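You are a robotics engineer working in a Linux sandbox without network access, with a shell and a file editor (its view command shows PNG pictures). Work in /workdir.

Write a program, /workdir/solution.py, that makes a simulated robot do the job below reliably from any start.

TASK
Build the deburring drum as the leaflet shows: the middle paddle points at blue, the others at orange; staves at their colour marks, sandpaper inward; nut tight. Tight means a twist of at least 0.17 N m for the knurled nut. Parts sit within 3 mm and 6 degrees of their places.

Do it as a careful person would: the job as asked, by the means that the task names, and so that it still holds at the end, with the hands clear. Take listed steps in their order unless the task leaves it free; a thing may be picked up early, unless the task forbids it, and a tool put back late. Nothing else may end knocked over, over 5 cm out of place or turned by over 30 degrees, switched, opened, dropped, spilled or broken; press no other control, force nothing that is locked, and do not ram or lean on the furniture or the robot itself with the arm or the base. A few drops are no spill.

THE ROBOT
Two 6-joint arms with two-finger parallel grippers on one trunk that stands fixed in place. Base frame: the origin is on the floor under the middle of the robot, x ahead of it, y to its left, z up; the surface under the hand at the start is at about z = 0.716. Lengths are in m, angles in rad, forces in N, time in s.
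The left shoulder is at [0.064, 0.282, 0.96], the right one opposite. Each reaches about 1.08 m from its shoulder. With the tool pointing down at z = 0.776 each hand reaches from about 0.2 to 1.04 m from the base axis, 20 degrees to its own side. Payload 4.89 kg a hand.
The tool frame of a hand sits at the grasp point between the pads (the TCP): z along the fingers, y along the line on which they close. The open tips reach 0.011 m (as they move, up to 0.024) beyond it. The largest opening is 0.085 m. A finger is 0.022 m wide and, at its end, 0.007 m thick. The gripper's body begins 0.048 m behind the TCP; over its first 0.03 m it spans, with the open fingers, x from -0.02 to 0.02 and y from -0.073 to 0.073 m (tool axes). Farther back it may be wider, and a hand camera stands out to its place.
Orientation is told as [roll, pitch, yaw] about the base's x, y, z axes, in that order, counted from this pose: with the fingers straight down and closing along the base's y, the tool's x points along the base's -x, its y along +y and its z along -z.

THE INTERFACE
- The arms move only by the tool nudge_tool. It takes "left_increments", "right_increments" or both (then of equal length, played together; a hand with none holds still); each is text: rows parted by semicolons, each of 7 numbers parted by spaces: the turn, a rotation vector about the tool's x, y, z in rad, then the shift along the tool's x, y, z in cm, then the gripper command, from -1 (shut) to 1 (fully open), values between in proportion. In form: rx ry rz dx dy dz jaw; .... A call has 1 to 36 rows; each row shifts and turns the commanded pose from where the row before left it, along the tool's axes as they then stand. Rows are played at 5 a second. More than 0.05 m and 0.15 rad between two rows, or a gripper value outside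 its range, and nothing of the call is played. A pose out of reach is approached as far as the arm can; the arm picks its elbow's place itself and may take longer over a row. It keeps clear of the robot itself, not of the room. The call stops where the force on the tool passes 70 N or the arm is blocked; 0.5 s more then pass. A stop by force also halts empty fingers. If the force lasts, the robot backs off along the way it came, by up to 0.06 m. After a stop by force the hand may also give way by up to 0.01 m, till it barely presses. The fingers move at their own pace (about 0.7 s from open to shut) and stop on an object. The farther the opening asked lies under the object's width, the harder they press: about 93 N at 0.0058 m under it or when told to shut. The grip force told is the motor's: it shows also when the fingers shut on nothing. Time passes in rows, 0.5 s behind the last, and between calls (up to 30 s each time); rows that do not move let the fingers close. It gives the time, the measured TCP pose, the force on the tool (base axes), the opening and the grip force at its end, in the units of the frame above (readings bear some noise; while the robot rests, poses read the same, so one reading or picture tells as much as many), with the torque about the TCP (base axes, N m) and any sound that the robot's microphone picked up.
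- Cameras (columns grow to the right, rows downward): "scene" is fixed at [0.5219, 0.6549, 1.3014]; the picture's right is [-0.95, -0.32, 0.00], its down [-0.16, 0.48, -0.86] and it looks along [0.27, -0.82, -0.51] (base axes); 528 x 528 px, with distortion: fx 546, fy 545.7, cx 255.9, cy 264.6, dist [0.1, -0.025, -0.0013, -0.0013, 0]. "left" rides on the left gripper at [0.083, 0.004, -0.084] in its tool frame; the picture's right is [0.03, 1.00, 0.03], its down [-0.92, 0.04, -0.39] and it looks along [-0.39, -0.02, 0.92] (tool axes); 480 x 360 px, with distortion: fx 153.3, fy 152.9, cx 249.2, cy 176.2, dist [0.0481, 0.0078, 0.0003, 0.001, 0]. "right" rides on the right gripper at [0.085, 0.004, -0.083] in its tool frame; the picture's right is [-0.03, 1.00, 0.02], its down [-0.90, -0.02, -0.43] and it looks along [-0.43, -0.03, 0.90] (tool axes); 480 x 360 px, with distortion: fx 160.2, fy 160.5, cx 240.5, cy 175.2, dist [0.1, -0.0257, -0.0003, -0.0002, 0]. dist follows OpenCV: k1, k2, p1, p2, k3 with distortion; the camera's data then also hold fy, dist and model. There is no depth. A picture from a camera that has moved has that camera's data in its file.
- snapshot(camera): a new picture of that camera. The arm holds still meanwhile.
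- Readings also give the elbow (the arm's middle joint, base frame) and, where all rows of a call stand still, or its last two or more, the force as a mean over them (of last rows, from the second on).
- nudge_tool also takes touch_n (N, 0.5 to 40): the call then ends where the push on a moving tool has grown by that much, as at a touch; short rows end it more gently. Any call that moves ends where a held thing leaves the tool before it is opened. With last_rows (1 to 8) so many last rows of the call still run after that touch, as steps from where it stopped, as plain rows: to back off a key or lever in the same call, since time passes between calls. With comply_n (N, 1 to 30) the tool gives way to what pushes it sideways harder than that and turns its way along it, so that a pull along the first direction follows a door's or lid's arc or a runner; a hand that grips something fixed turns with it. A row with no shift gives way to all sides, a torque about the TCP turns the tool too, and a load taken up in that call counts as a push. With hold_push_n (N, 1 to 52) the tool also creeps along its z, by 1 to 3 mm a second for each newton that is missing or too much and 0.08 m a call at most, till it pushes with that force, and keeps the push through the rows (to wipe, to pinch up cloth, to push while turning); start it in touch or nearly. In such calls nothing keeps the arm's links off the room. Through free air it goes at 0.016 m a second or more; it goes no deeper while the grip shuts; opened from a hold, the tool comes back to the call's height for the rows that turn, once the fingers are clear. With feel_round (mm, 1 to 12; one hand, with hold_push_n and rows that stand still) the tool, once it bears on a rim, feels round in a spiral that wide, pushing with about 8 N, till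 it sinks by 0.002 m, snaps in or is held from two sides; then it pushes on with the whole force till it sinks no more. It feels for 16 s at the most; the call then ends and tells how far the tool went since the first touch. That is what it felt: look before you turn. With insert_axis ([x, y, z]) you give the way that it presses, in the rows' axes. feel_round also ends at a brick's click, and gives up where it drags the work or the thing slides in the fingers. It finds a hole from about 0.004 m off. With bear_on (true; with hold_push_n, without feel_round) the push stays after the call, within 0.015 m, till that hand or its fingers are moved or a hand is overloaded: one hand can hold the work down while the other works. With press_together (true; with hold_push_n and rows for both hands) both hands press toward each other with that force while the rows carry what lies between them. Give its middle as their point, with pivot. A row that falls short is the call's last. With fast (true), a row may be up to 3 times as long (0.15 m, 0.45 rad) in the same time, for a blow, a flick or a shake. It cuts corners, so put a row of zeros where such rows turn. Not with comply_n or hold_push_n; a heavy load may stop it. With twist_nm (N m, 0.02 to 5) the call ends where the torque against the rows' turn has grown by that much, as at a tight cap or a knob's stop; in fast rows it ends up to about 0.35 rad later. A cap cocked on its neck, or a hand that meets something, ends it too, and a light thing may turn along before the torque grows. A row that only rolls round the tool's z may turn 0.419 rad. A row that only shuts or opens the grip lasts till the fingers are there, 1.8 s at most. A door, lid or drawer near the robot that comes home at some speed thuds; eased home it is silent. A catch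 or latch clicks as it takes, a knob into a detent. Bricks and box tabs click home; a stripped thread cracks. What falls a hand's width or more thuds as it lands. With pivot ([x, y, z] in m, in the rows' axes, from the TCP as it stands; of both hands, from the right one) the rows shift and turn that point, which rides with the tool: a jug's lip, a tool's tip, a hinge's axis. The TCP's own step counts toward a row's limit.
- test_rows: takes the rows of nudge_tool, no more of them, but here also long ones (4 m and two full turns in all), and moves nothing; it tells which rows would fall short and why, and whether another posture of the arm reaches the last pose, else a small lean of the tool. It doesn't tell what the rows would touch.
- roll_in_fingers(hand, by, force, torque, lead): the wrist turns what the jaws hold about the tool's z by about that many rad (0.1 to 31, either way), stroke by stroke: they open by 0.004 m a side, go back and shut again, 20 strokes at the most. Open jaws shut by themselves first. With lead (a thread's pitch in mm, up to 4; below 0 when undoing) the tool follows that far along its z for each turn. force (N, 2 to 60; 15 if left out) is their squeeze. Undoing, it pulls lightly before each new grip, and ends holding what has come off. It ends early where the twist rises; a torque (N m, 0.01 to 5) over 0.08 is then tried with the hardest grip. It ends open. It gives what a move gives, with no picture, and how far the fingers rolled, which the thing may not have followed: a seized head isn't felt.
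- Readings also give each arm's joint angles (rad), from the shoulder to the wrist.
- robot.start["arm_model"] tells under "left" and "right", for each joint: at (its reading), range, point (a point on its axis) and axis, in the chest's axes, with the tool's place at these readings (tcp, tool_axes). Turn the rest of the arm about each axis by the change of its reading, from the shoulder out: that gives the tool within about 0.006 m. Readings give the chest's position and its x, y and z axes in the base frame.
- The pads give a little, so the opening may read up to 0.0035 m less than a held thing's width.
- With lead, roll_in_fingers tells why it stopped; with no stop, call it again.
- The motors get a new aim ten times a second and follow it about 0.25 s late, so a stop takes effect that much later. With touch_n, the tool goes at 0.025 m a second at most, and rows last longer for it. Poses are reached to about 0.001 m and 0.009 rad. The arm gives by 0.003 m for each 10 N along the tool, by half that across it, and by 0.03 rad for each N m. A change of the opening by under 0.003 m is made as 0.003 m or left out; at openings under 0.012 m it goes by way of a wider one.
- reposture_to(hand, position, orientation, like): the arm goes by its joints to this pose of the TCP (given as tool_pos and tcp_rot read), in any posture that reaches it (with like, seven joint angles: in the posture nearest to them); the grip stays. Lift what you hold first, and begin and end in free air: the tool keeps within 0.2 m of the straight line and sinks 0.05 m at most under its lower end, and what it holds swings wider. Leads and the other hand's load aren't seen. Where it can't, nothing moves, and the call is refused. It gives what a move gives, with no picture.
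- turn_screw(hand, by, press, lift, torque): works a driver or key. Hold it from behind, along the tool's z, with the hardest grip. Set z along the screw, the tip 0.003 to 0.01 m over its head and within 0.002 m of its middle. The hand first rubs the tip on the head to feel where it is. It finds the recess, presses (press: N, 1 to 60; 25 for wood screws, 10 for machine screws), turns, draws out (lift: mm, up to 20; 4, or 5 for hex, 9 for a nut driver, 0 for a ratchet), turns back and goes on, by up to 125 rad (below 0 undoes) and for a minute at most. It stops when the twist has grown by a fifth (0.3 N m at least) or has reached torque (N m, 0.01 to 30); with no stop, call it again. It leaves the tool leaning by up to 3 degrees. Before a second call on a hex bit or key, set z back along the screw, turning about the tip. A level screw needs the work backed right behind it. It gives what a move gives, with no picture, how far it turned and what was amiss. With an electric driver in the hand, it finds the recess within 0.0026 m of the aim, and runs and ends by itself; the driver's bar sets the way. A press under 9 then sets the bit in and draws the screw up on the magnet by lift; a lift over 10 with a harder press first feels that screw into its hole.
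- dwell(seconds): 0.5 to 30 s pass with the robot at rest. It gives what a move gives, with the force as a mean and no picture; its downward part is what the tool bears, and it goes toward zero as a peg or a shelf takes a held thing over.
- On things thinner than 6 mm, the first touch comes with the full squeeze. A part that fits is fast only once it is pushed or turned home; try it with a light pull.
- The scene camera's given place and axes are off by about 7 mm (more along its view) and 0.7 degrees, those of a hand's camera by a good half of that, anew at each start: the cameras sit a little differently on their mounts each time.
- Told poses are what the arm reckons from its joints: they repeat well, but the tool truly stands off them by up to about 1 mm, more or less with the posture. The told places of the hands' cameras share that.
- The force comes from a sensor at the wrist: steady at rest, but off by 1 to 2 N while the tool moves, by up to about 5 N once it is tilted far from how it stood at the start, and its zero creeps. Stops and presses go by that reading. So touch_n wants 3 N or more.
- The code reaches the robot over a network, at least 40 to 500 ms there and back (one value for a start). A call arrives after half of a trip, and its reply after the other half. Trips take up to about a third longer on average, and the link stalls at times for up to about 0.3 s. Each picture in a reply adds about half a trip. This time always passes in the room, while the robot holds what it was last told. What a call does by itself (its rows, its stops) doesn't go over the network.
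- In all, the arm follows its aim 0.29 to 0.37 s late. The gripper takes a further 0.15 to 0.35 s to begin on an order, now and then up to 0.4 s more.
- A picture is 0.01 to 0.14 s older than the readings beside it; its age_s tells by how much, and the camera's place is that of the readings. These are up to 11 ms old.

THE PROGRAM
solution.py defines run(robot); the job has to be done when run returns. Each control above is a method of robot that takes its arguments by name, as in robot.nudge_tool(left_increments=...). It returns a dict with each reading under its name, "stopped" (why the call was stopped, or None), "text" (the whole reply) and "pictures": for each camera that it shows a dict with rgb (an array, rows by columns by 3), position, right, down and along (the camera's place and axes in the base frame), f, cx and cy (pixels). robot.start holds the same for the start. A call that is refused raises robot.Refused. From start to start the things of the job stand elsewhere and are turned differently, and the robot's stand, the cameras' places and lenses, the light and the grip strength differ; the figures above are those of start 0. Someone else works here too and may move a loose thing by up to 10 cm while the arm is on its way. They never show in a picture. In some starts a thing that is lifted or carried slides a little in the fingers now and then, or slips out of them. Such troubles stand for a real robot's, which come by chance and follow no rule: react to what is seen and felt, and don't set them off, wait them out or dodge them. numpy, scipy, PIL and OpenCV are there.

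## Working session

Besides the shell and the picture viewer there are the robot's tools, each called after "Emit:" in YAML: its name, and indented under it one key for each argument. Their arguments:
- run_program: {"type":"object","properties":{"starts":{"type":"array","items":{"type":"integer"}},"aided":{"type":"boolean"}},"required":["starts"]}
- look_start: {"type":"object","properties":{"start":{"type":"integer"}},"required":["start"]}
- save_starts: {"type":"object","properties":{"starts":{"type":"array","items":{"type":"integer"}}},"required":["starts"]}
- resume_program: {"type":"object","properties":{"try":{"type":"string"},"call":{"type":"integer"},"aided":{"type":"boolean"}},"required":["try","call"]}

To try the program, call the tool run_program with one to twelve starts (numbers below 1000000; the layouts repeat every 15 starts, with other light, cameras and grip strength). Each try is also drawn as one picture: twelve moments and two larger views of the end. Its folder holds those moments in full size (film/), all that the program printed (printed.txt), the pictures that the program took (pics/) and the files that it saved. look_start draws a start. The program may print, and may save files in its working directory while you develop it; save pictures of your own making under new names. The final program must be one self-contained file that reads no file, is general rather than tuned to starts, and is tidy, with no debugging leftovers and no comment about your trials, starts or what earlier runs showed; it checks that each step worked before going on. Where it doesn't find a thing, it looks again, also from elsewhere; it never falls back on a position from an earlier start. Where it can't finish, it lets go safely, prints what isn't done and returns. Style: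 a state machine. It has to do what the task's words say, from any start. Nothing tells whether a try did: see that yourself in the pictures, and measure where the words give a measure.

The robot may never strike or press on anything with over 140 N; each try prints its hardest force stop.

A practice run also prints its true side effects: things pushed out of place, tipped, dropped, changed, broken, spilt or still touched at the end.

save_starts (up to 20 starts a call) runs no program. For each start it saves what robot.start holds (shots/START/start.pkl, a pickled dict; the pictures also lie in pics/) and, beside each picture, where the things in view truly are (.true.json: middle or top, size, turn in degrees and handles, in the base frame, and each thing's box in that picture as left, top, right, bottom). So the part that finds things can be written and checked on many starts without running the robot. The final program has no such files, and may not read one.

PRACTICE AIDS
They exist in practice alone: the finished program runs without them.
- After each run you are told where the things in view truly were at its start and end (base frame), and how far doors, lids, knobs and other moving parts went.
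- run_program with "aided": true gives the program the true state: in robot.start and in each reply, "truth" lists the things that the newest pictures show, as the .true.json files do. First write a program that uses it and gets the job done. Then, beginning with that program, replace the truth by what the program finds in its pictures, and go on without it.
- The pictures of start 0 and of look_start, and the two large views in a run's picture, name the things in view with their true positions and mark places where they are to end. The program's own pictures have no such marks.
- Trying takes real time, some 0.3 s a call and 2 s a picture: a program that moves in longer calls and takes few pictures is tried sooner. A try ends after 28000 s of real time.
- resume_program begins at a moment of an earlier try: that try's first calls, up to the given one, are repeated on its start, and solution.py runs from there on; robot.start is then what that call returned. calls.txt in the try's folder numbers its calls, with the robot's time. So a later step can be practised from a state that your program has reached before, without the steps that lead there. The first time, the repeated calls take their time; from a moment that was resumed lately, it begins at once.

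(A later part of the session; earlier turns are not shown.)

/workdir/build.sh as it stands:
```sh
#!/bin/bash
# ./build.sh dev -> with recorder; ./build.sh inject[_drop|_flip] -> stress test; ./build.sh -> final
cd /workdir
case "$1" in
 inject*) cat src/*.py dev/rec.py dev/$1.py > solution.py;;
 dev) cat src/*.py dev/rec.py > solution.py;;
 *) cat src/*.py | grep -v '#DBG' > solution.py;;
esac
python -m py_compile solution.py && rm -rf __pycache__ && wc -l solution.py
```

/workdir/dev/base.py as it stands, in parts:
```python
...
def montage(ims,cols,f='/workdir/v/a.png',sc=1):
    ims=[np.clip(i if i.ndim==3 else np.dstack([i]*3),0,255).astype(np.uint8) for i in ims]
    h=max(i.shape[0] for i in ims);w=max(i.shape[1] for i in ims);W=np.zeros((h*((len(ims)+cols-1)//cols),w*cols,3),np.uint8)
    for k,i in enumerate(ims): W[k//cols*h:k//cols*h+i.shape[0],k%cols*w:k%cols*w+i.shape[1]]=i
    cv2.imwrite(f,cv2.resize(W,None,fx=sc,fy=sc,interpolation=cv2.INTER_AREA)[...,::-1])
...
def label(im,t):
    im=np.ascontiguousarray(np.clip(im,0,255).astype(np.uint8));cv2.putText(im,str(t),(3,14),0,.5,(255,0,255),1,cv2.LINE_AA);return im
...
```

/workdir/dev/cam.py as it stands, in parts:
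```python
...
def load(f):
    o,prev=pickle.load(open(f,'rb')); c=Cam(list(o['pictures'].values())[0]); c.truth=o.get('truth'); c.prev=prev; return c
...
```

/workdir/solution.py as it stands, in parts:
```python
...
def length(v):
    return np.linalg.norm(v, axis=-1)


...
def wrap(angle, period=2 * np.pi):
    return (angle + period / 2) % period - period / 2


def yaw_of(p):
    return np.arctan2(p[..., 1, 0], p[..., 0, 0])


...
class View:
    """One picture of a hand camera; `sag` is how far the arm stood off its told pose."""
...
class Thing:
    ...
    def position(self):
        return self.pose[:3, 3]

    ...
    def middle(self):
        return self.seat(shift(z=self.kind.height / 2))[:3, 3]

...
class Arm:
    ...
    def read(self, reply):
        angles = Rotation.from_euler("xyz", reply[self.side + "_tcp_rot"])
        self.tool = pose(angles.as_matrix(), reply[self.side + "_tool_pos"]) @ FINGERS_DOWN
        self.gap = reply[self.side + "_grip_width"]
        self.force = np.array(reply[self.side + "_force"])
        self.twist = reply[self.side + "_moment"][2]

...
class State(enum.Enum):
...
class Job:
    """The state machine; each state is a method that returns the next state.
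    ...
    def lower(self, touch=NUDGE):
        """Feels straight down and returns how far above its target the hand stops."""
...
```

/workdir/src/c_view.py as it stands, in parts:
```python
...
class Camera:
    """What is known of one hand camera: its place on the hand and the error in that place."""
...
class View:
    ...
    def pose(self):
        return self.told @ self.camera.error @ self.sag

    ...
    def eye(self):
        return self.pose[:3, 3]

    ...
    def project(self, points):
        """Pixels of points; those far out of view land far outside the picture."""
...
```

```bash
cd /workdir && export OMP_NUM_THREADS=1 OPENBLAS_NUM_THREADS=1; nproc; ./build.sh; cat > dev/t_first.py <<'EOF'
import sys,pickle,importlib.util,numpy as np
spec=importlib.util.spec_from_file_location('sol',sys.argv[1]);S=importlib.util.module_from_spec(spec);sys.modules['sol']=S;spec.loader.exec_module(S)
d=sys.argv[2];f=open(d+'/log.pkl','rb');start=pickle.load(f)[2];snaps=[];last=start;T={}
for _ in range(75):
    n,k,o=pickle.load(f)
    if n=='snapshot': snaps.append((k['camera'],o,last))
    else: last=o
class R:
    class Refused(Exception):pass
R.start=start;J=S.Job(R)
def look_at(arm,*a):
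    side,o,last=snaps.pop(0);arm=J.arms[side=='right'];J.views.append(S.View(o['pictures'][side],arm.camera,last[side+'_grip_width']))
    for x in o.get('truth') or []: T[x['name'],tuple(np.round(x['centre'],2))]=x
    return J.views[-1]
J.look_at=look_at;st=S.State.SURVEY
try:
    while st is not S.State.CHOOSE: st=getattr(J,st.name.lower())()
except Exception as e: print(d[-12:],'FAIL',st,e);sys.exit()
N={'drum base':S.BASE,'drum paddle':S.PADDLE,'drum end disc':S.DISC,'ball bearing':S.BEARING,'drive pulley':S.PULLEY,'knurled nut':S.NUT,'sanding stave':S.STAVE,'stave rack':S.RACK}
E=[];wrong=0
for t in J.bench.things:
    x=min([x for x in T.values() if N.get(x['name']) is t.kind],key=lambda x:S.length((x['centre']-t.position)[:2]));c=t.position.copy()
    if t.kind is S.PADDLE: y=np.radians(x['yaw']+90);c+=.008*t.size*np.array([np.cos(y),np.sin(y),0])
    E.append(S.length((x['centre']-c)[:2])*1e3)
    if t.kind is S.STAVE: wrong+=abs(S.wrap(S.yaw_of(t.pose)-np.radians(x['yaw']+180),2*np.pi))>1
    if t.kind is S.BASE: dz=(t.middle[2]-x['centre'][2])*1e3
print(d.split('/')[-1],len(J.views),'%.2f %.2f %.2f'%(np.mean(E),max(E),dz),wrong)
EOF
ls -d runs/03[2-69]_* runs/04[013]_* | while read d; do [ -f $d/log.pkl ] && echo $d; done > /tmp/dirs; wc -l /tmp/dirs
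(cat /tmp/dirs | xargs -P $(nproc) -n1 python dev/t_first.py solution.py | sort > /tmp/new.txt; cat /tmp/dirs | xargs -P $(nproc) -n1 python dev/t_first.py /tmp/solution_042.py | sort > /tmp/old.txt) 2>&1 | tail -5
python - <<'EOF'
import numpy as np
for f in ('old','new'):
    L=open(f'/tmp/{f}.txt').read().strip().split('\n');print([l for l in L if 'FAIL' in l]);L=[l for l in L if 'FAIL' not in l]
    A=np.array([l.split()[1:] for l in L],float);print(f,len(A),'mean',abs(A).mean(0).round(2),'max',abs(A).max(0),[l for l,a in zip(L,A) if a[2]>3 or a[4]])
EOF
```

```text
1
2162 solution.py
44 /tmp/dirs
Still running in the background as job /tmp/bash_jobs.1000/bd9c4592e30c (pid 26713).
```

```bash
cat /tmp/new.txt | awk '{printf "%s ", $0; if (NR%3==0) print ""; else printf "| "}'
```

```text
/033_start77 FAIL State.CALIBRATE too few pictures show the base where it was | /033_start81 FAIL State.READ_STAVES the staves' faces can't be told apart | /039_start98 FAIL State.CALIBRATE too few pictures show the base where it was 
032_start101 17 0.53 1.17 -0.65 0 | 032_start107 16 0.85 1.50 -0.41 0 | 033_start78 16 0.72 1.24 -0.69 0 
033_start79 16 0.55 0.86 0.45 0 | 033_start80 16 0.73 1.31 -1.17 0 | 034_start77 16 0.71 1.57 -0.40 0 
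034_start82 16 1.24 1.90 0.09 0 | 034_start83 16 0.68 1.19 -0.30 0 | 035_start81 17 0.63 1.36 -0.51 0 
035_start82 16 1.19 1.86 0.21 0 | 035_start84 16 0.41 0.87 0.95 0 | 035_start85 16 0.85 1.37 -0.55 0 
035_start86 17 0.52 1.23 -1.04 0 | 035_start87 16 0.88 1.77 0.30 0 | 036_start81 17 0.65 1.43 -0.52 0 
036_start86 17 0.51 1.32 -1.27 0 | 036_start88 16 0.39 1.03 -0.60 0 | 036_start89 16 1.11 1.81 0.19 0 
036_start90 16 0.46 1.05 0.22 0 | 036_start91 16 0.51 0.96 -0.07 0 | 039_start92 16 0.88 1.52 0.06 0 
039_start93 16 0.57 0.87 -0.50 0 | 039_start94 16 0.72 1.32 0.77 0 | 039_start95 16 0.58 1.06 -1.17 0 
039_start96 16 0.68 1.28 -0.61 0 | 039_start97 16 0.73 1.11 0.30 0 | 039_start99 16 0.44 0.66 -0.06 0 
040_start200 16 0.69 1.01 -0.43 0 | 040_start201 17 0.94 1.73 -0.91 0 | 040_start202 16 1.39 2.06 0.45 0 
040_start203 16 1.05 1.68 -0.39 0 | 040_start204 17 0.78 1.01 0.19 0 | 040_start210 17 0.47 1.14 -0.17 0 
040_start93 16 0.52 0.85 -0.50 0 | 040_start94 16 0.74 1.42 0.77 0 | 041_start225 16 0.84 1.56 1.08 0 
041_start226 16 0.44 0.94 0.14 0 | 041_start227 16 0.55 1.15 -0.47 0 | 041_start228 16 0.38 0.95 -0.61 0 
043_start140 16 0.56 0.91 -0.57 0 | 
```

```bash
cd /workdir; cat /tmp/bash_jobs.1000/bd9c4592e30c/stdout; for d in 033_start77 033_start81 039_start98; do echo $d; grep -m3 -E "TROUBLE" runs/$d/dbg.txt | cut -c1-120; done
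```

```text
1
2162 solution.py
44 /tmp/dirs
Traceback (most recent call last):
  File "/workdir/dev/t_first.py", line 5, in <module>
    n,k,o=pickle.load(f)
          ~~~~~~~~~~~^^^
EOFError: Ran out of input
['/033_start77 FAIL State.CALIBRATE too few pictures show the base where it was', "/033_start81 FAIL State.READ_STAVES the staves' faces can't be told apart", '/039_start98 FAIL State.CALIBRATE too few pictures show the base where it was']
old 40 mean [16.2   0.7   1.27  0.52  0.  ] max [17.    1.38  2.05  1.28  0.  ] []
['/033_start77 FAIL State.CALIBRATE too few pictures show the base where it was', "/033_start81 FAIL State.READ_STAVES the staves' faces can't be told apart", '/039_start98 FAIL State.CALIBRATE too few pictures show the base where it was']
new 40 mean [16.2   0.7   1.28  0.52  0.  ] max [17.    1.39  2.06  1.27  0.  ] []
033_start77
[28 74] TROUBLE too few pictures show the base where it was
[67 212] TROUBLE injected orange stave 14/15
033_start81
[40 118] TROUBLE injected orange stave 41/42
039_start98
[28 78] TROUBLE too few pictures show the base where it was
[127 415] TROUBLE injected base 7/9
[325 982] TROUBLE injected nut 7/13
```

```bash
cd /workdir && ./build.sh && awk 'length>120{print FILENAME": "FNR}' solution.py; grep -n -i -E "dbg|debug|truth|inject|pickle|open\(" solution.py; cp solution.py /tmp/solution_044.py; rm -rf /tmp/src_044; cp -r src /tmp/src_044; diff /tmp/solution_042.py solution.py
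```

```text
2162 solution.py
284a285,289
>     @functools.cached_property
>     def crispness(self):
>         """1 for a sharp picture, and less for a blurred or dim one, in which all edges are fainter."""
>         return np.clip(np.percentile(length(np.dstack(self.slopes)[::2, ::2] / 32), 99) / 80, 0.5, 1)
> 
568c573
<         self.clarity, self.rising = ramp(peaks[best], 3, 16), rising[1:-1][best]
---
>         self.clarity, self.rising = ramp(peaks[best] / self.view.crispness, 3, 16), rising[1:-1][best]
```

Emit:
run_program:
  starts: [142,143,144,145,146,147,148,149,150,151]

```text
start 142: the program ran to its end; ended at 872 s after 298 calls; force stops 0; side effects: none; picture: runs/044_start142/film.png
truly, at the start (base frame, m): drum base middle [0.788, -0.113, 0.794], turned 113.0 degrees; sanding stave middle [0.749, 0.127, 0.765], turned -105.0 degrees; sanding stave middle [0.768, 0.205, 0.765], turned -104.0 degrees; sanding stave middle [0.695, 0.14, 0.765], turned -104.0 degrees; sanding stave middle [0.715, 0.218, 0.765], turned 76.0 degrees; sanding stave middle [0.822, 0.191, 0.765], turned 76.0 degrees; sanding stave middle [0.802, 0.113, 0.765], turned 76.0 degrees; drum paddle middle [0.59, -0.315, 0.724], turned 113.0 degrees; drum paddle middle [0.641, -0.031, 0.724], turned -49.0 degrees; drum paddle middle [0.608, -0.194, 0.724], turned 54.0 degrees; drum end disc middle [0.788, -0.296, 0.727], turned -7.0 degrees; ball bearing middle [0.595, -0.135, 0.717], turned 106.0 degrees; drive pulley middle [0.619, 0.152, 0.721], turned -90.0 degrees; knurled nut middle [0.673, -0.15, 0.721], turned -12.0 degrees; thumb nut middle [0.666, 0.274, 0.721], turned -131.0 degrees; press punch middle [0.708, 0.381, 0.739], turned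 -103.0 degrees
truly, at the end (base frame, m): drum base middle [0.796, -0.112, 0.794], turned 110.0 degrees; sanding stave middle [0.75, -0.128, 0.765], turned 110.0 degrees; sanding stave middle [0.842, -0.096, 0.765], turned -70.0 degrees; sanding stave middle [0.833, -0.143, 0.765], turned -131.0 degrees; sanding stave middle [0.759, -0.08, 0.765], turned 50.0 degrees; sanding stave middle [0.804, -0.064, 0.765], turned -10.0 degrees; sanding stave middle [0.787, -0.16, 0.765], turned 170.0 degrees; drum paddle middle [0.802, -0.117, 0.745], turned -131.0 degrees; drum paddle middle [0.789, -0.106, 0.767], turned 49.0 degrees; drum paddle middle [0.802, -0.117, 0.789], turned -131.0 degrees; drum end disc middle [0.796, -0.112, 0.818], turned 49.0 degrees; knurled nut middle [0.796, -0.112, 0.867], turned 66.0 degrees; blue plug middle [0.536, -0.47, 0.717], turned -9.0 degrees; yellow plug middle [0.684, -0.525, 0.717], turned 15.0 degrees; red plug middle [0.584, -0.398, 0.717], turned -10.0 degrees; black plug middle [0.645, -0.431, 0.718], turned -28.0 degrees
The drum is built and its nut is tight.

start 143: the program ran to its end; ended at 971 s after 368 calls; force stops 0; side effects: none; picture: runs/044_start143/film.png
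truly, at the start (base frame, m): drum base middle [0.873, 0.065, 0.806], turned -47.0 degrees; sanding stave middle [0.914, 0.323, 0.778], turned -77.0 degrees; sanding stave middle [0.863, 0.311, 0.778], turned -77.0 degrees; sanding stave middle [0.83, 0.226, 0.778], turned -77.0 degrees; sanding stave middle [0.88, 0.237, 0.778], turned 103.0 degrees; sanding stave middle [0.931, 0.249, 0.778], turned -77.0 degrees; sanding stave middle [0.812, 0.3, 0.778], turned -77.0 degrees; drum paddle middle [0.718, 0.162, 0.74], turned -10.0 degrees; drum paddle middle [0.793, -0.087, 0.74], turned 37.0 degrees; drum paddle middle [0.761, -0.003, 0.74], turned 166.0 degrees; drum end disc middle [0.975, -0.121, 0.743], turned 177.0 degrees; ball bearing middle [1.012, 0.022, 0.734], turned 125.0 degrees; drive pulley middle [0.719, 0.07, 0.737], turned 61.0 degrees; knurled nut middle [0.792, -0.194, 0.737], turned 103.0 degrees; red plug middle [0.778, -0.3, 0.734], turned 1.0 degrees; blue plug middle [0.708, -0.38, 0.734], turned 55.0 degrees
truly, at the end (base frame, m): drum base middle [0.833, 0.116, 0.806], turned -50.0 degrees; sanding stave middle [0.79, 0.131, 0.778], turned 70.0 degrees; sanding stave middle [0.825, 0.161, 0.778], turned 10.0 degrees; sanding stave middle [0.868, 0.145, 0.778], turned -50.0 degrees; drum end disc middle [0.833, 0.116, 0.828], turned -170.0 degrees; drive pulley middle [0.833, 0.116, 0.859], turned 72.0 degrees; knurled nut middle [0.833, 0.116, 0.875], turned -42.0 degrees; press punch middle [0.73, 0.509, 0.756], turned -100.0 degrees; press punch middle [0.767, 0.502, 0.756], turned -100.0 degrees; thumb nut middle [0.725, 0.416, 0.737], turned -103.0 degrees; blue plug middle [0.708, -0.38, 0.734], turned 55.0 degrees; punch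 rack middle [0.786, 0.499, 0.742], turned -100.0 degrees; press punch middle [0.804, 0.495, 0.756], turned -100.0 degrees
GRASP: the fingers did not close on the paddle
The drum is built and its nut is tight.

start 144: the program ran to its end; ended at 902 s after 310 calls; force stops 0; side effects: none; picture: runs/044_start144/film.png
truly, at the start (base frame, m): drum base middle [0.816, -0.273, 0.788], turned -33.0 degrees; sanding stave middle [0.882, 0.015, 0.762], turned 64.0 degrees; sanding stave middle [0.838, 0.036, 0.762], turned 64.0 degrees; sanding stave middle [0.806, -0.028, 0.762], turned 64.0 degrees; sanding stave middle [0.85, -0.05, 0.762], turned 64.0 degrees; sanding stave middle [0.926, -0.007, 0.762], turned 64.0 degrees; sanding stave middle [0.894, -0.071, 0.762], turned 64.0 degrees; drum paddle middle [0.766, 0.067, 0.726], turned 51.0 degrees; drum paddle middle [0.681, -0.155, 0.726], turned -31.0 degrees; drum paddle middle [0.678, -0.343, 0.726], turned -139.0 degrees; drum end disc middle [0.727, -0.478, 0.729], turned -94.0 degrees; ball bearing middle [0.571, -0.407, 0.72], turned -6.0 degrees; drive pulley middle [0.601, -0.236, 0.723], turned -37.0 degrees; knurled nut middle [0.594, -0.364, 0.723], turned -126.0 degrees; thumb nut middle [0.664, 0.184, 0.723], turned -156.0 degrees; press punch middle [0.774, 0.166, 0.744], turned -68.0 degrees
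truly, at the end (base frame, m): drum base middle [0.789, -0.263, 0.788], turned -44.0 degrees; sanding stave middle [0.8, -0.305, 0.762], turned -164.0 degrees; sanding stave middle [0.777, -0.222, 0.762], turned 16.0 degrees; sanding stave middle [0.747, -0.253, 0.762], turned 76.0 degrees; sanding stave middle [0.759, -0.294, 0.762], turned 136.0 degrees; drum paddle middle [0.794, -0.258, 0.784], turned -45.0 degrees; drum paddle middle [0.791, -0.271, 0.745], turned -165.0 degrees; drum paddle middle [0.783, -0.269, 0.764], turned 136.0 degrees; drum end disc middle [0.789, -0.263, 0.809], turned -165.0 degrees; ball bearing middle [0.789, -0.263, 0.827], turned -5.0 degrees; drive pulley middle [0.789, -0.263, 0.838], turned -104.0 degrees; knurled nut middle [0.789, -0.263, 0.853], turned -131.0 degrees; blue plug middle [0.487, -0.591, 0.72], turned -8.0 degrees; yellow plug middle [0.553, -0.608, 0.72], turned 23.0 degrees; red plug middle [0.512, -0.521, 0.72], turned -59.0 degrees; black plug middle [0.585, -0.549, 0.721], turned -11.0 degrees
The drum is built and its nut is tight.

start 145: the program ran to its end; ended at 859 s after 309 calls; force stops 0; side effects: none; picture: runs/044_start145/film.png
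truly, at the start (base frame, m): drum base middle [0.905, 0.038, 0.8], turned -89.0 degrees; sanding stave middle [0.743, 0.331, 0.773], turned 87.0 degrees; sanding stave middle [0.74, 0.26, 0.773], turned 87.0 degrees; sanding stave middle [0.792, 0.329, 0.773], turned 87.0 degrees; sanding stave middle [0.838, 0.256, 0.773], turned -93.0 degrees; sanding stave middle [0.789, 0.258, 0.773], turned 89.0 degrees; sanding stave middle [0.841, 0.327, 0.773], turned 87.0 degrees; drum paddle middle [0.705, 0.013, 0.737], turned -76.0 degrees; drum paddle middle [0.812, 0.067, 0.737], turned -77.0 degrees; drum paddle middle [0.822, -0.097, 0.737], turned 135.0 degrees; drum end disc middle [0.95, -0.111, 0.74], turned -77.0 degrees; ball bearing middle [0.735, -0.122, 0.731], turned 76.0 degrees; drive pulley middle [0.802, 0.144, 0.735], turned -79.0 degrees; knurled nut middle [0.776, -0.147, 0.734], turned 130.0 degrees; thumb nut middle [0.654, 0.438, 0.734], turned -124.0 degrees; red plug middle [0.754, -0.239, 0.732], turned 11.0 degrees
truly, at the end (base frame, m): drum base middle [0.85, 0.052, 0.8], turned -116.0 degrees; sanding stave middle [0.811, 0.071, 0.773], turned 64.0 degrees; drum end disc middle [0.85, 0.052, 0.82], turned -116.0 degrees; drive pulley middle [0.85, 0.052, 0.849], turned -117.0 degrees; knurled nut middle [0.85, 0.052, 0.864], turned 1.0 degrees; press punch middle [0.628, 0.53, 0.754], turned -79.0 degrees; press punch middle [0.665, 0.537, 0.754], turned -79.0 degrees; press punch middle [0.702, 0.544, 0.754], turned -79.0 degrees; punch rack middle [0.684, 0.541, 0.74], turned -79.0 degrees; punch holder middle [0.658, 0.692, 0.734], turned -73.0 degrees; thumb nut middle [0.654, 0.438, 0.734], turned -124.0 degrees; press punch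 middle [0.739, 0.552, 0.754], turned -79.0 degrees; thumb nut middle [0.758, 0.455, 0.734], turned -93.0 degrees; palm knob middle [0.809, 0.567, 0.745], turned -91.0 degrees
The drum is built and its nut is tight.

start 146: the program ran to its end; ended at 997 s after 322 calls; force stops 0; side effects: none; picture: runs/044_start146/film.png
truly, at the start (base frame, m): drum base middle [0.82, 0.026, 0.801], turned -77.0 degrees; sanding stave middle [0.921, 0.215, 0.773], turned -126.0 degrees; sanding stave middle [0.839, 0.275, 0.773], turned 52.0 degrees; sanding stave middle [0.882, 0.335, 0.773], turned -126.0 degrees; sanding stave middle [0.965, 0.275, 0.773], turned -126.0 degrees; sanding stave middle [0.88, 0.245, 0.773], turned -126.0 degrees; sanding stave middle [0.924, 0.305, 0.773], turned 54.0 degrees; drum paddle middle [0.759, 0.282, 0.736], turned 39.0 degrees; drum paddle middle [0.707, 0.187, 0.736], turned 7.0 degrees; drum paddle middle [0.773, -0.114, 0.736], turned -109.0 degrees; drum end disc middle [0.88, -0.212, 0.739], turned -84.0 degrees; ball bearing middle [0.9, -0.079, 0.73], turned 61.0 degrees; drive pulley middle [0.65, -0.256, 0.733], turned 99.0 degrees; knurled nut middle [0.662, -0.077, 0.733], turned 8.0 degrees; press punch middle [0.746, 0.446, 0.752], turned -75.0 degrees; press punch middle [0.782, 0.456, 0.752], turned -75.0 degrees
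truly, at the end (base frame, m): drum base middle [0.827, 0.026, 0.8], turned -80.0 degrees; sanding stave middle [0.812, -0.016, 0.773], turned 159.0 degrees; sanding stave middle [0.783, 0.019, 0.773], turned 100.0 degrees; sanding stave middle [0.856, -0.008, 0.773], turned -140.0 degrees; drum end disc middle [0.827, 0.026, 0.822], turned -20.0 degrees; drive pulley middle [0.827, 0.026, 0.852], turned -20.0 degrees; knurled nut middle [0.827, 0.026, 0.868], turned -28.0 degrees; punch holder middle [0.714, 0.627, 0.731], turned -83.0 degrees; press punch middle [0.746, 0.446, 0.752], turned -75.0 degrees; thumb nut middle [0.686, 0.4, 0.733], turned -91.0 degrees; blue plug middle [0.651, -0.373, 0.73], turned 26.0 degrees; press punch middle [0.782, 0.456, 0.752], turned -75.0 degrees
The drum is built and its nut is tight.

start 147: the program ran to its end; ended at 823 s after 322 calls; force stops 0; side effects: none; picture: runs/044_start147/film.png
truly, at the start (base frame, m): drum base middle [0.833, 0.175, 0.794], turned 168.0 degrees; sanding stave middle [0.775, 0.359, 0.767], turned 113.0 degrees; sanding stave middle [0.683, 0.32, 0.767], turned 113.0 degrees; sanding stave middle [0.701, 0.406, 0.767], turned 113.0 degrees; sanding stave middle [0.729, 0.339, 0.767], turned 113.0 degrees; sanding stave middle [0.747, 0.426, 0.767], turned 113.0 degrees; sanding stave middle [0.655, 0.387, 0.767], turned 113.0 degrees; drum paddle middle [0.677, 0.189, 0.73], turned -104.0 degrees; drum paddle middle [0.764, -0.125, 0.73], turned 129.0 degrees; drum paddle middle [0.647, 0.019, 0.73], turned 90.0 degrees; drum end disc middle [0.839, -0.001, 0.734], turned 88.0 degrees; ball bearing middle [0.72, 0.002, 0.725], turned 6.0 degrees; drive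 pulley middle [0.593, 0.129, 0.728], turned -4.0 degrees; knurled nut middle [0.853, -0.102, 0.728], turned 165.0 degrees; press punch middle [0.594, 0.53, 0.745], turned -46.0 degrees; thumb nut middle [0.505, 0.438, 0.728], turned -41.0 degrees
truly, at the end (base frame, m): drum base middle [0.837, 0.17, 0.794], turned 110.0 degrees; sanding stave middle [0.871, 0.142, 0.767], turned -130.0 degrees; sanding stave middle [0.804, 0.198, 0.767], turned 49.0 degrees; sanding stave middle [0.796, 0.155, 0.767], turned 110.0 degrees; sanding stave middle [0.829, 0.127, 0.767], turned 170.0 degrees; drum paddle middle [0.838, 0.177, 0.75], turned -10.0 degrees; drum end disc middle [0.837, 0.17, 0.815], turned 50.0 degrees; drive pulley middle [0.838, 0.17, 0.845], turned 49.0 degrees; knurled nut middle [0.837, 0.17, 0.86], turned 11.0 degrees; press punch middle [0.594, 0.53, 0.745], turned -46.0 degrees; press punch middle [0.619, 0.554, 0.745], turned -46.0 degrees; press punch middle [0.643, 0.578, 0.745], turned -46.0 degrees; punch holder middle [0.508, 0.723, 0.726], turned -97.0 degrees; punch rack middle [0.631, 0.566, 0.732], turned -46.0 degrees; press punch middle [0.668, 0.602, 0.745], turned -46.0 degrees; thumb nut middle [0.505, 0.438, 0.728], turned -41.0 degrees
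CARRY: stopped in row 7 (left hand): the held thing left the tool
The drum is built and its nut is tight.

start 148: the program ran to its end; ended at 828 s after 297 calls; force stops 0; side effects: none; picture: runs/044_start148/film.png
truly, at the start (base frame, m): drum base middle [0.792, -0.202, 0.8], turned 179.0 degrees; sanding stave middle [0.772, -0.006, 0.772], turned 87.0 degrees; sanding stave middle [0.873, -0.011, 0.772], turned -93.0 degrees; sanding stave middle [0.87, -0.086, 0.772], turned -94.0 degrees; sanding stave middle [0.819, -0.083, 0.772], turned 87.0 degrees; sanding stave middle [0.768, -0.081, 0.772], turned -93.0 degrees; sanding stave middle [0.823, -0.009, 0.772], turned 87.0 degrees; drum paddle middle [0.635, 0.073, 0.735], turned -73.0 degrees; drum paddle middle [0.639, -0.087, 0.735], turned -92.0 degrees; drum paddle middle [0.66, -0.316, 0.735], turned 115.0 degrees; drum end disc middle [0.756, -0.415, 0.738], turned 147.0 degrees; ball bearing middle [0.555, -0.149, 0.729], turned 59.0 degrees; drive pulley middle [0.541, -0.244, 0.732], turned -88.0 degrees; knurled nut middle [0.551, -0.372, 0.732], turned 77.0 degrees; press punch middle [0.665, 0.247, 0.752], turned -94.0 degrees; press punch middle [0.703, 0.244, 0.752], turned -94.0 degrees
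truly, at the end (base frame, m): drum base middle [0.791, -0.203, 0.8], turned 165.0 degrees; sanding stave middle [0.779, -0.246, 0.772], turned 165.0 degrees; sanding stave middle [0.835, -0.192, 0.772], turned -75.0 degrees; sanding stave middle [0.748, -0.215, 0.772], turned 105.0 degrees; sanding stave middle [0.76, -0.172, 0.772], turned 44.0 degrees; sanding stave middle [0.803, -0.16, 0.772], turned -16.0 degrees; drum paddle middle [0.789, -0.211, 0.795], turned 165.0 degrees; drum paddle middle [0.794, -0.196, 0.775], turned -15.0 degrees; drum paddle middle [0.799, -0.201, 0.754], turned -75.0 degrees; drum end disc middle [0.792, -0.203, 0.821], turned 164.0 degrees; ball bearing middle [0.792, -0.204, 0.839], turned 14.0 degrees; drive pulley middle [0.792, -0.203, 0.851], turned 164.0 degrees; knurled nut middle [0.791, -0.203, 0.867], turned -80.0 degrees; blue plug middle [0.488, -0.628, 0.729], turned -12.0 degrees; red plug middle [0.497, -0.53, 0.729], turned 36.0 degrees; black plug middle [0.564, -0.601, 0.73], turned -9.0 degrees
The drum is built and its nut is tight.

start 149: the program ran to its end; ended at 1027 s after 361 calls; force stops 0; side effects: none; picture: runs/044_start149/film.png
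truly, at the start (base frame, m): drum base middle [0.873, -0.065, 0.794], turned 85.0 degrees; sanding stave middle [0.808, 0.144, 0.766], turned 98.0 degrees; sanding stave middle [0.819, 0.069, 0.766], turned 98.0 degrees; sanding stave middle [0.86, 0.152, 0.766], turned 98.0 degrees; sanding stave middle [0.911, 0.159, 0.766], turned 98.0 degrees; sanding stave middle [0.871, 0.076, 0.766], turned 98.0 degrees; sanding stave middle [0.922, 0.084, 0.766], turned -81.0 degrees; drum paddle middle [0.669, -0.297, 0.728], turned 156.0 degrees; drum paddle middle [0.62, 0.016, 0.728], turned 146.0 degrees; drum paddle middle [0.728, -0.019, 0.728], turned -39.0 degrees; drum end disc middle [0.883, -0.243, 0.731], turned -58.0 degrees; ball bearing middle [0.751, -0.122, 0.722], turned -138.0 degrees; drive pulley middle [0.646, 0.184, 0.725], turned -140.0 degrees; knurled nut middle [0.722, 0.126, 0.725], turned 172.0 degrees; red plug middle [0.696, -0.357, 0.722], turned 28.0 degrees; black plug middle [0.762, -0.353, 0.723], turned 30.0 degrees
truly, at the end (base frame, m): drum base middle [0.847, -0.062, 0.794], turned 76.0 degrees; sanding stave middle [0.815, -0.095, 0.766], turned 136.0 degrees; sanding stave middle [0.86, -0.106, 0.766], turned -164.0 degrees; sanding stave middle [0.892, -0.072, 0.766], turned -104.0 degrees; sanding stave middle [0.802, -0.051, 0.766], turned 77.0 degrees; sanding stave middle [0.834, -0.018, 0.766], turned 16.0 degrees; drum paddle middle [0.852, -0.056, 0.748], turned -44.0 degrees; drum end disc middle [0.846, -0.062, 0.816], turned -163.0 degrees; drive pulley middle [0.847, -0.062, 0.847], turned -164.0 degrees; knurled nut middle [0.847, -0.062, 0.863], turned -31.0 degrees; press punch middle [0.688, 0.443, 0.741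], turned -72.0 degrees; blue plug middle [0.682, -0.451, 0.722], turned 40.0 degrees; press punch middle [0.72, 0.453, 0.741], turned -72.0 degrees; press punch middle [0.752, 0.463, 0.741], turned -72.0 degrees; punch rack middle [0.736, 0.458, 0.728], turned -72.0 degrees; press bed middle [0.77, 0.649, 0.778], turned -78.0 degrees
The drum is built and its nut is tight.

start 150: the program ran to its end; ended at 1009 s after 377 calls; force stops 0; side effects: none; picture: runs/044_start150/film.png
truly, at the start (base frame, m): drum base middle [0.857, -0.079, 0.789], turned -67.0 degrees; sanding stave middle [0.796, 0.114, 0.763], turned -83.0 degrees; sanding stave middle [0.788, 0.185, 0.763], turned -83.0 degrees; sanding stave middle [0.894, 0.125, 0.763], turned -83.0 degrees; sanding stave middle [0.845, 0.12, 0.763], turned 97.0 degrees; sanding stave middle [0.885, 0.197, 0.763], turned 97.0 degrees; sanding stave middle [0.837, 0.191, 0.763], turned -83.0 degrees; drum paddle middle [0.731, 0.106, 0.726], turned -160.0 degrees; drum paddle middle [0.729, 0.003, 0.726], turned 158.0 degrees; drum paddle middle [0.724, -0.16, 0.726], turned -103.0 degrees; drum end disc middle [0.896, -0.268, 0.73], turned 112.0 degrees; ball bearing middle [0.936, 0.05, 0.721], turned 128.0 degrees; drive pulley middle [0.963, -0.146, 0.724], turned -172.0 degrees; knurled nut middle [0.684, -0.285, 0.724], turned -174.0 degrees; blue plug middle [0.646, -0.431, 0.721], turned 16.0 degrees; thumb nut middle [0.678, 0.293, 0.724], turned -145.0 degrees
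truly, at the end (base frame, m): drum base middle [0.852, -0.076, 0.789], turned -69.0 degrees; sanding stave middle [0.886, -0.103, 0.763], turned -128.0 degrees; sanding stave middle [0.846, -0.119, 0.763], turned 171.0 degrees; sanding stave middle [0.812, -0.092, 0.763], turned 111.0 degrees; drum end disc middle [0.852, -0.076, 0.81], turned 113.0 degrees; ball bearing middle [0.852, -0.076, 0.828], turned 116.0 degrees; drive pulley middle [0.852, -0.075, 0.839], turned 171.0 degrees; knurled nut middle [0.852, -0.076, 0.854], turned -31.0 degrees; press punch middle [0.646, 0.421, 0.741], turned -102.0 degrees; punch holder middle [0.688, 0.605, 0.723], turned -63.0 degrees; blue plug middle [0.646, -0.431, 0.721], turned 16.0 degrees; press punch middle [0.679, 0.414, 0.741], turned -102.0 degrees; black plug middle [0.724, -0.492, 0.722], turned -25.0 degrees; press punch middle [0.713, 0.406, 0.741], turned -102.0 degrees; punch rack middle [0.696, 0.41, 0.728], turned -102.0 degrees; red plug middle [0.696, -0.39, 0.721], turned 22.0 degrees
CARRY: stopped in row 19 (right hand): the held thing left the tool
CARRY: stopped in row 11 (right hand): the held thing left the tool
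The drum is built and its nut is tight.

start 151: the program ran to its end; ended at 840 s after 315 calls; force stops 0; side effects: none; picture: runs/044_start151/film.png
truly, at the start (base frame, m): drum base middle [0.871, -0.034, 0.791], turned -125.0 degrees; sanding stave middle [0.843, 0.194, 0.764], turned 113.0 degrees; sanding stave middle [0.937, 0.234, 0.764], turned 113.0 degrees; sanding stave middle [0.919, 0.145, 0.764], turned -67.0 degrees; sanding stave middle [0.89, 0.214, 0.764], turned -67.0 degrees; sanding stave middle [0.872, 0.125, 0.764], turned 113.0 degrees; sanding stave middle [0.966, 0.165, 0.764], turned 113.0 degrees; drum paddle middle [0.756, 0.208, 0.726], turned -178.0 degrees; drum paddle middle [0.702, -0.001, 0.726], turned -74.0 degrees; drum paddle middle [0.694, -0.13, 0.726], turned -83.0 degrees; drum end disc middle [0.851, -0.31, 0.729], turned -120.0 degrees; ball bearing middle [0.719, 0.135, 0.72], turned 53.0 degrees; drive pulley middle [0.671, -0.239, 0.723], turned 72.0 degrees; knurled nut middle [0.661, -0.319, 0.723], turned -87.0 degrees; red plug middle [0.659, -0.385, 0.72], turned 51.0 degrees; blue plug middle [0.607, -0.417, 0.72], turned -7.0 degrees
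truly, at the end (base frame, m): drum base middle [0.821, 0.019, 0.791], turned -131.0 degrees; sanding stave middle [0.778, 0.004, 0.764], turned 109.0 degrees; sanding stave middle [0.829, 0.063, 0.764], turned -11.0 degrees; sanding stave middle [0.787, 0.049, 0.764], turned 49.0 degrees; drum end disc middle [0.821, 0.019, 0.813], turned 169.0 degrees; drive pulley middle [0.821, 0.019, 0.843], turned -73.0 degrees; knurled nut middle [0.821, 0.019, 0.859], turned 152.0 degrees; blue plug middle [0.607, -0.417, 0.72], turned -7.0 degrees; black plug middle [0.657, -0.454, 0.721], turned -7.0 degrees; yellow plug middle [0.69, -0.487, 0.72], turned -40.0 degrees; punch holder middle [0.748, 0.603, 0.722], turned -105.0 degrees; red plug middle [0.659, -0.385, 0.72], turned 51.0 degrees; press punch middle [0.732, 0.395, 0.744], turned -97.0 degrees
The drum is built and its nut is tight.
```

```bash
cd /workdir && export OMP_NUM_THREADS=1 OPENBLAS_NUM_THREADS=1; cat > dev/verify.py <<'EOF'
exec(open('/workdir/dev/base.py').read())
B={142:(.796,-.112,.794),143:(.833,.116,.806),144:(.789,-.263,.788),145:(.85,.052,.8),146:(.827,.026,.8),147:(.837,.17,.794),148:(.791,-.203,.8),149:(.847,-.062,.794),150:(.852,-.076,.789),151:(.821,.019,.791)}
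A=[];Z=[]
for s,b in B.items():
    V=[]
    for f in sorted(glob.glob(f'/workdir/runs/044_start{s}/pics/*.png')):
        if 'scene' in f: continue
        p=json.load(open(f[:-4]+'.json'));p['rgb']=cv2.imread(f)[...,::-1];v=View(p,Camera(p,np.eye(4)),.03);v.raw=p['rgb'];v.n=f.split('/')[-1][:3];V.append(v)
    def crop(v,c,r):
        c=np.array(c);u=v.project(c);h=r*v.focal[0]/length(v.eye-c);M=np.array([[150/h,0,150-u[0]*150/h],[0,150/h,150-u[1]*150/h]])
        return cv2.warpAffine(v.raw,M,(300,300),flags=cv2.INTER_CUBIC)
    c=np.array(b)-(0,0,.025)
    def blue(v):
        if length(v.eye-c)>.3 or (c-v.eye)@v.pose[:3,2]<.08 or length(v.project(c)-v.middle)>110: return 0
        i=crop(v,c,.06).astype(float);return ((i[...,2]>1.5*i[...,0]+10)&(i[...,2]>1.25*i[...,1])).mean()*(i.min(2)<170)[100:200,100:200].mean()
    v=[v for v in V if blue(v)>.03][-1];A.append(label(255*(crop(v,c,.085)/255.)**.75,f'{s} {v.n}'));Z.append(label(crop(V[-1],c+(0,0,.06),.08),s))
montage(A+Z,5,'/tmp/verify.png')
EOF
python dev/verify.py; for s in 147 150; do ls runs/044_start$s/pics | grep png | sed 's/.png//;s/_left/L/;s/_right/R/' | tr '\n' ' '; echo; done
```

```text
000L 000R 000_scene 005L 008L 010L 013L 016L 018L 021L 025R 028R 031R 034R 036R 039R 043L 047L 051L 055L 065L 070L 074L 077L 088L 093L 096L 100L 109L 113L 116L 120L 128L 131L 134L 138L 146L 149L 153L 156L 164L 167L 171L 175L 183L 186L 189L 196L 203L 207L 210L 216L 218L 221L 223L 225L 227L 229L 231L 234L 236L 239L 242L 247L 254L 257L 261L 264L 266L 275L 278L 281L 284L 292L 295L 298L 301L 309L 312L 315L 318L 325L 329L 368L 
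000L 000R 000_scene 004L 006L 009L 011L 014L 016L 019L 023R 026R 028R 031R 033R 036R 040L 046R 050R 054R 064R 068R 072R 079R 081R 084R 086R 089R 091R 094R 096R 098R 101R 104R 108R 111R 121R 124R 128R 131R 140R 145L 148L 153L 161L 164L 168L 171L 179L 182L 185L 189L 207L 212R 215R 219R 226R 231R 234R 237R 245R 249L 252L 256L 263L 268R 271R 274R 276R 285R 289L 292L 295L 303L 307R 310R 314R 321R 324R 327R 334R 336R 338R 340R 342R 344R 346R 348R 351R 353R 356R 359R 362R 369R 373R 424R 
```

View /tmp/verify.png

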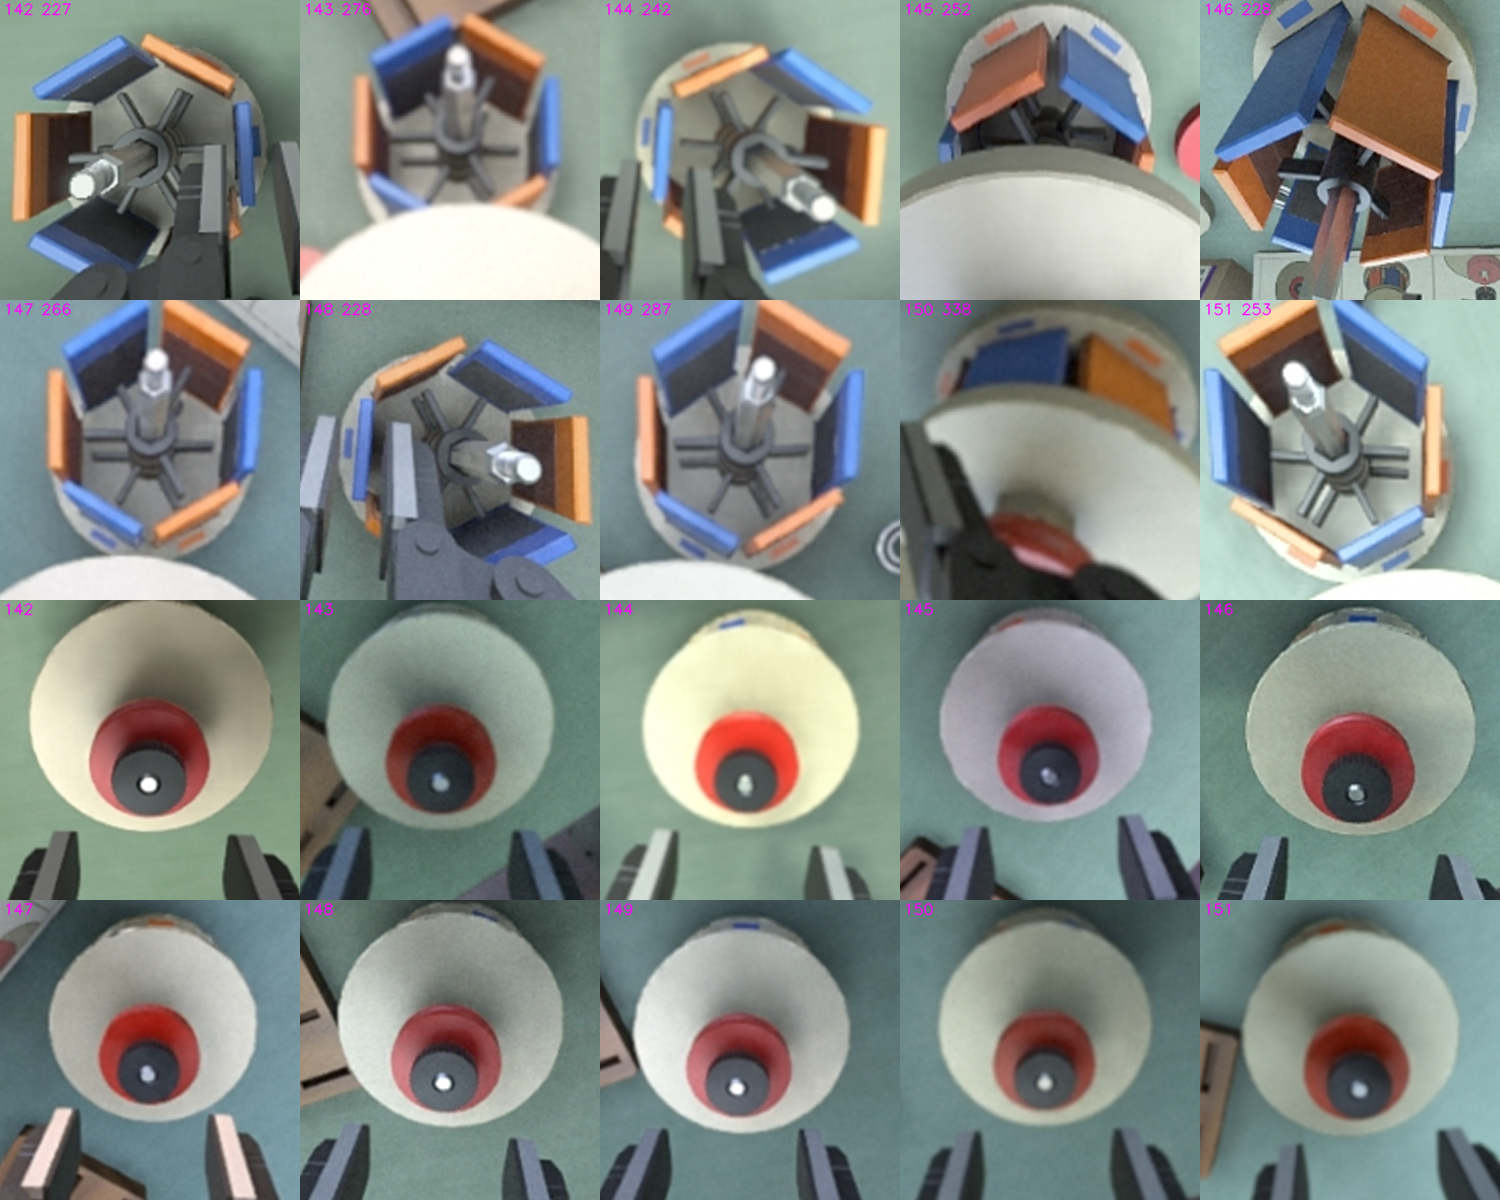

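```bash
cd /workdir && export OMP_NUM_THREADS=1 OPENBLAS_NUM_THREADS=1; python - <<'EOF'
src=open('dev/verify.py').read()
src=src.replace("for s,b in B.items():","for s,b in [(s,B[s]) for s in (145,146,150,147)]:")
src=src[:src.index("    v=[v for v in V if blue")]+'''    C=[v for v in V if blue(v)>.03 and int(v.n)<{145:250,146:230,150:275,147:0}[s]];C.sort(key=lambda v:length((v.eye-c)[:2]))
    A+=[label(255*(crop(v,c,.085)/255.)**.75,f'{s} {v.n}') for v in C[:2]]
    for v in V:
        if (s,v.n) in ((147,'227'),(150,'091'),(150,'327'),(150,'344')): Z.append(label(v.raw[30:330,90:390],f'{s} {v.n}'))
montage(A+Z,5,'/tmp/verify2.png')
'''
exec(src)
EOF
```

```text
(no output)
```

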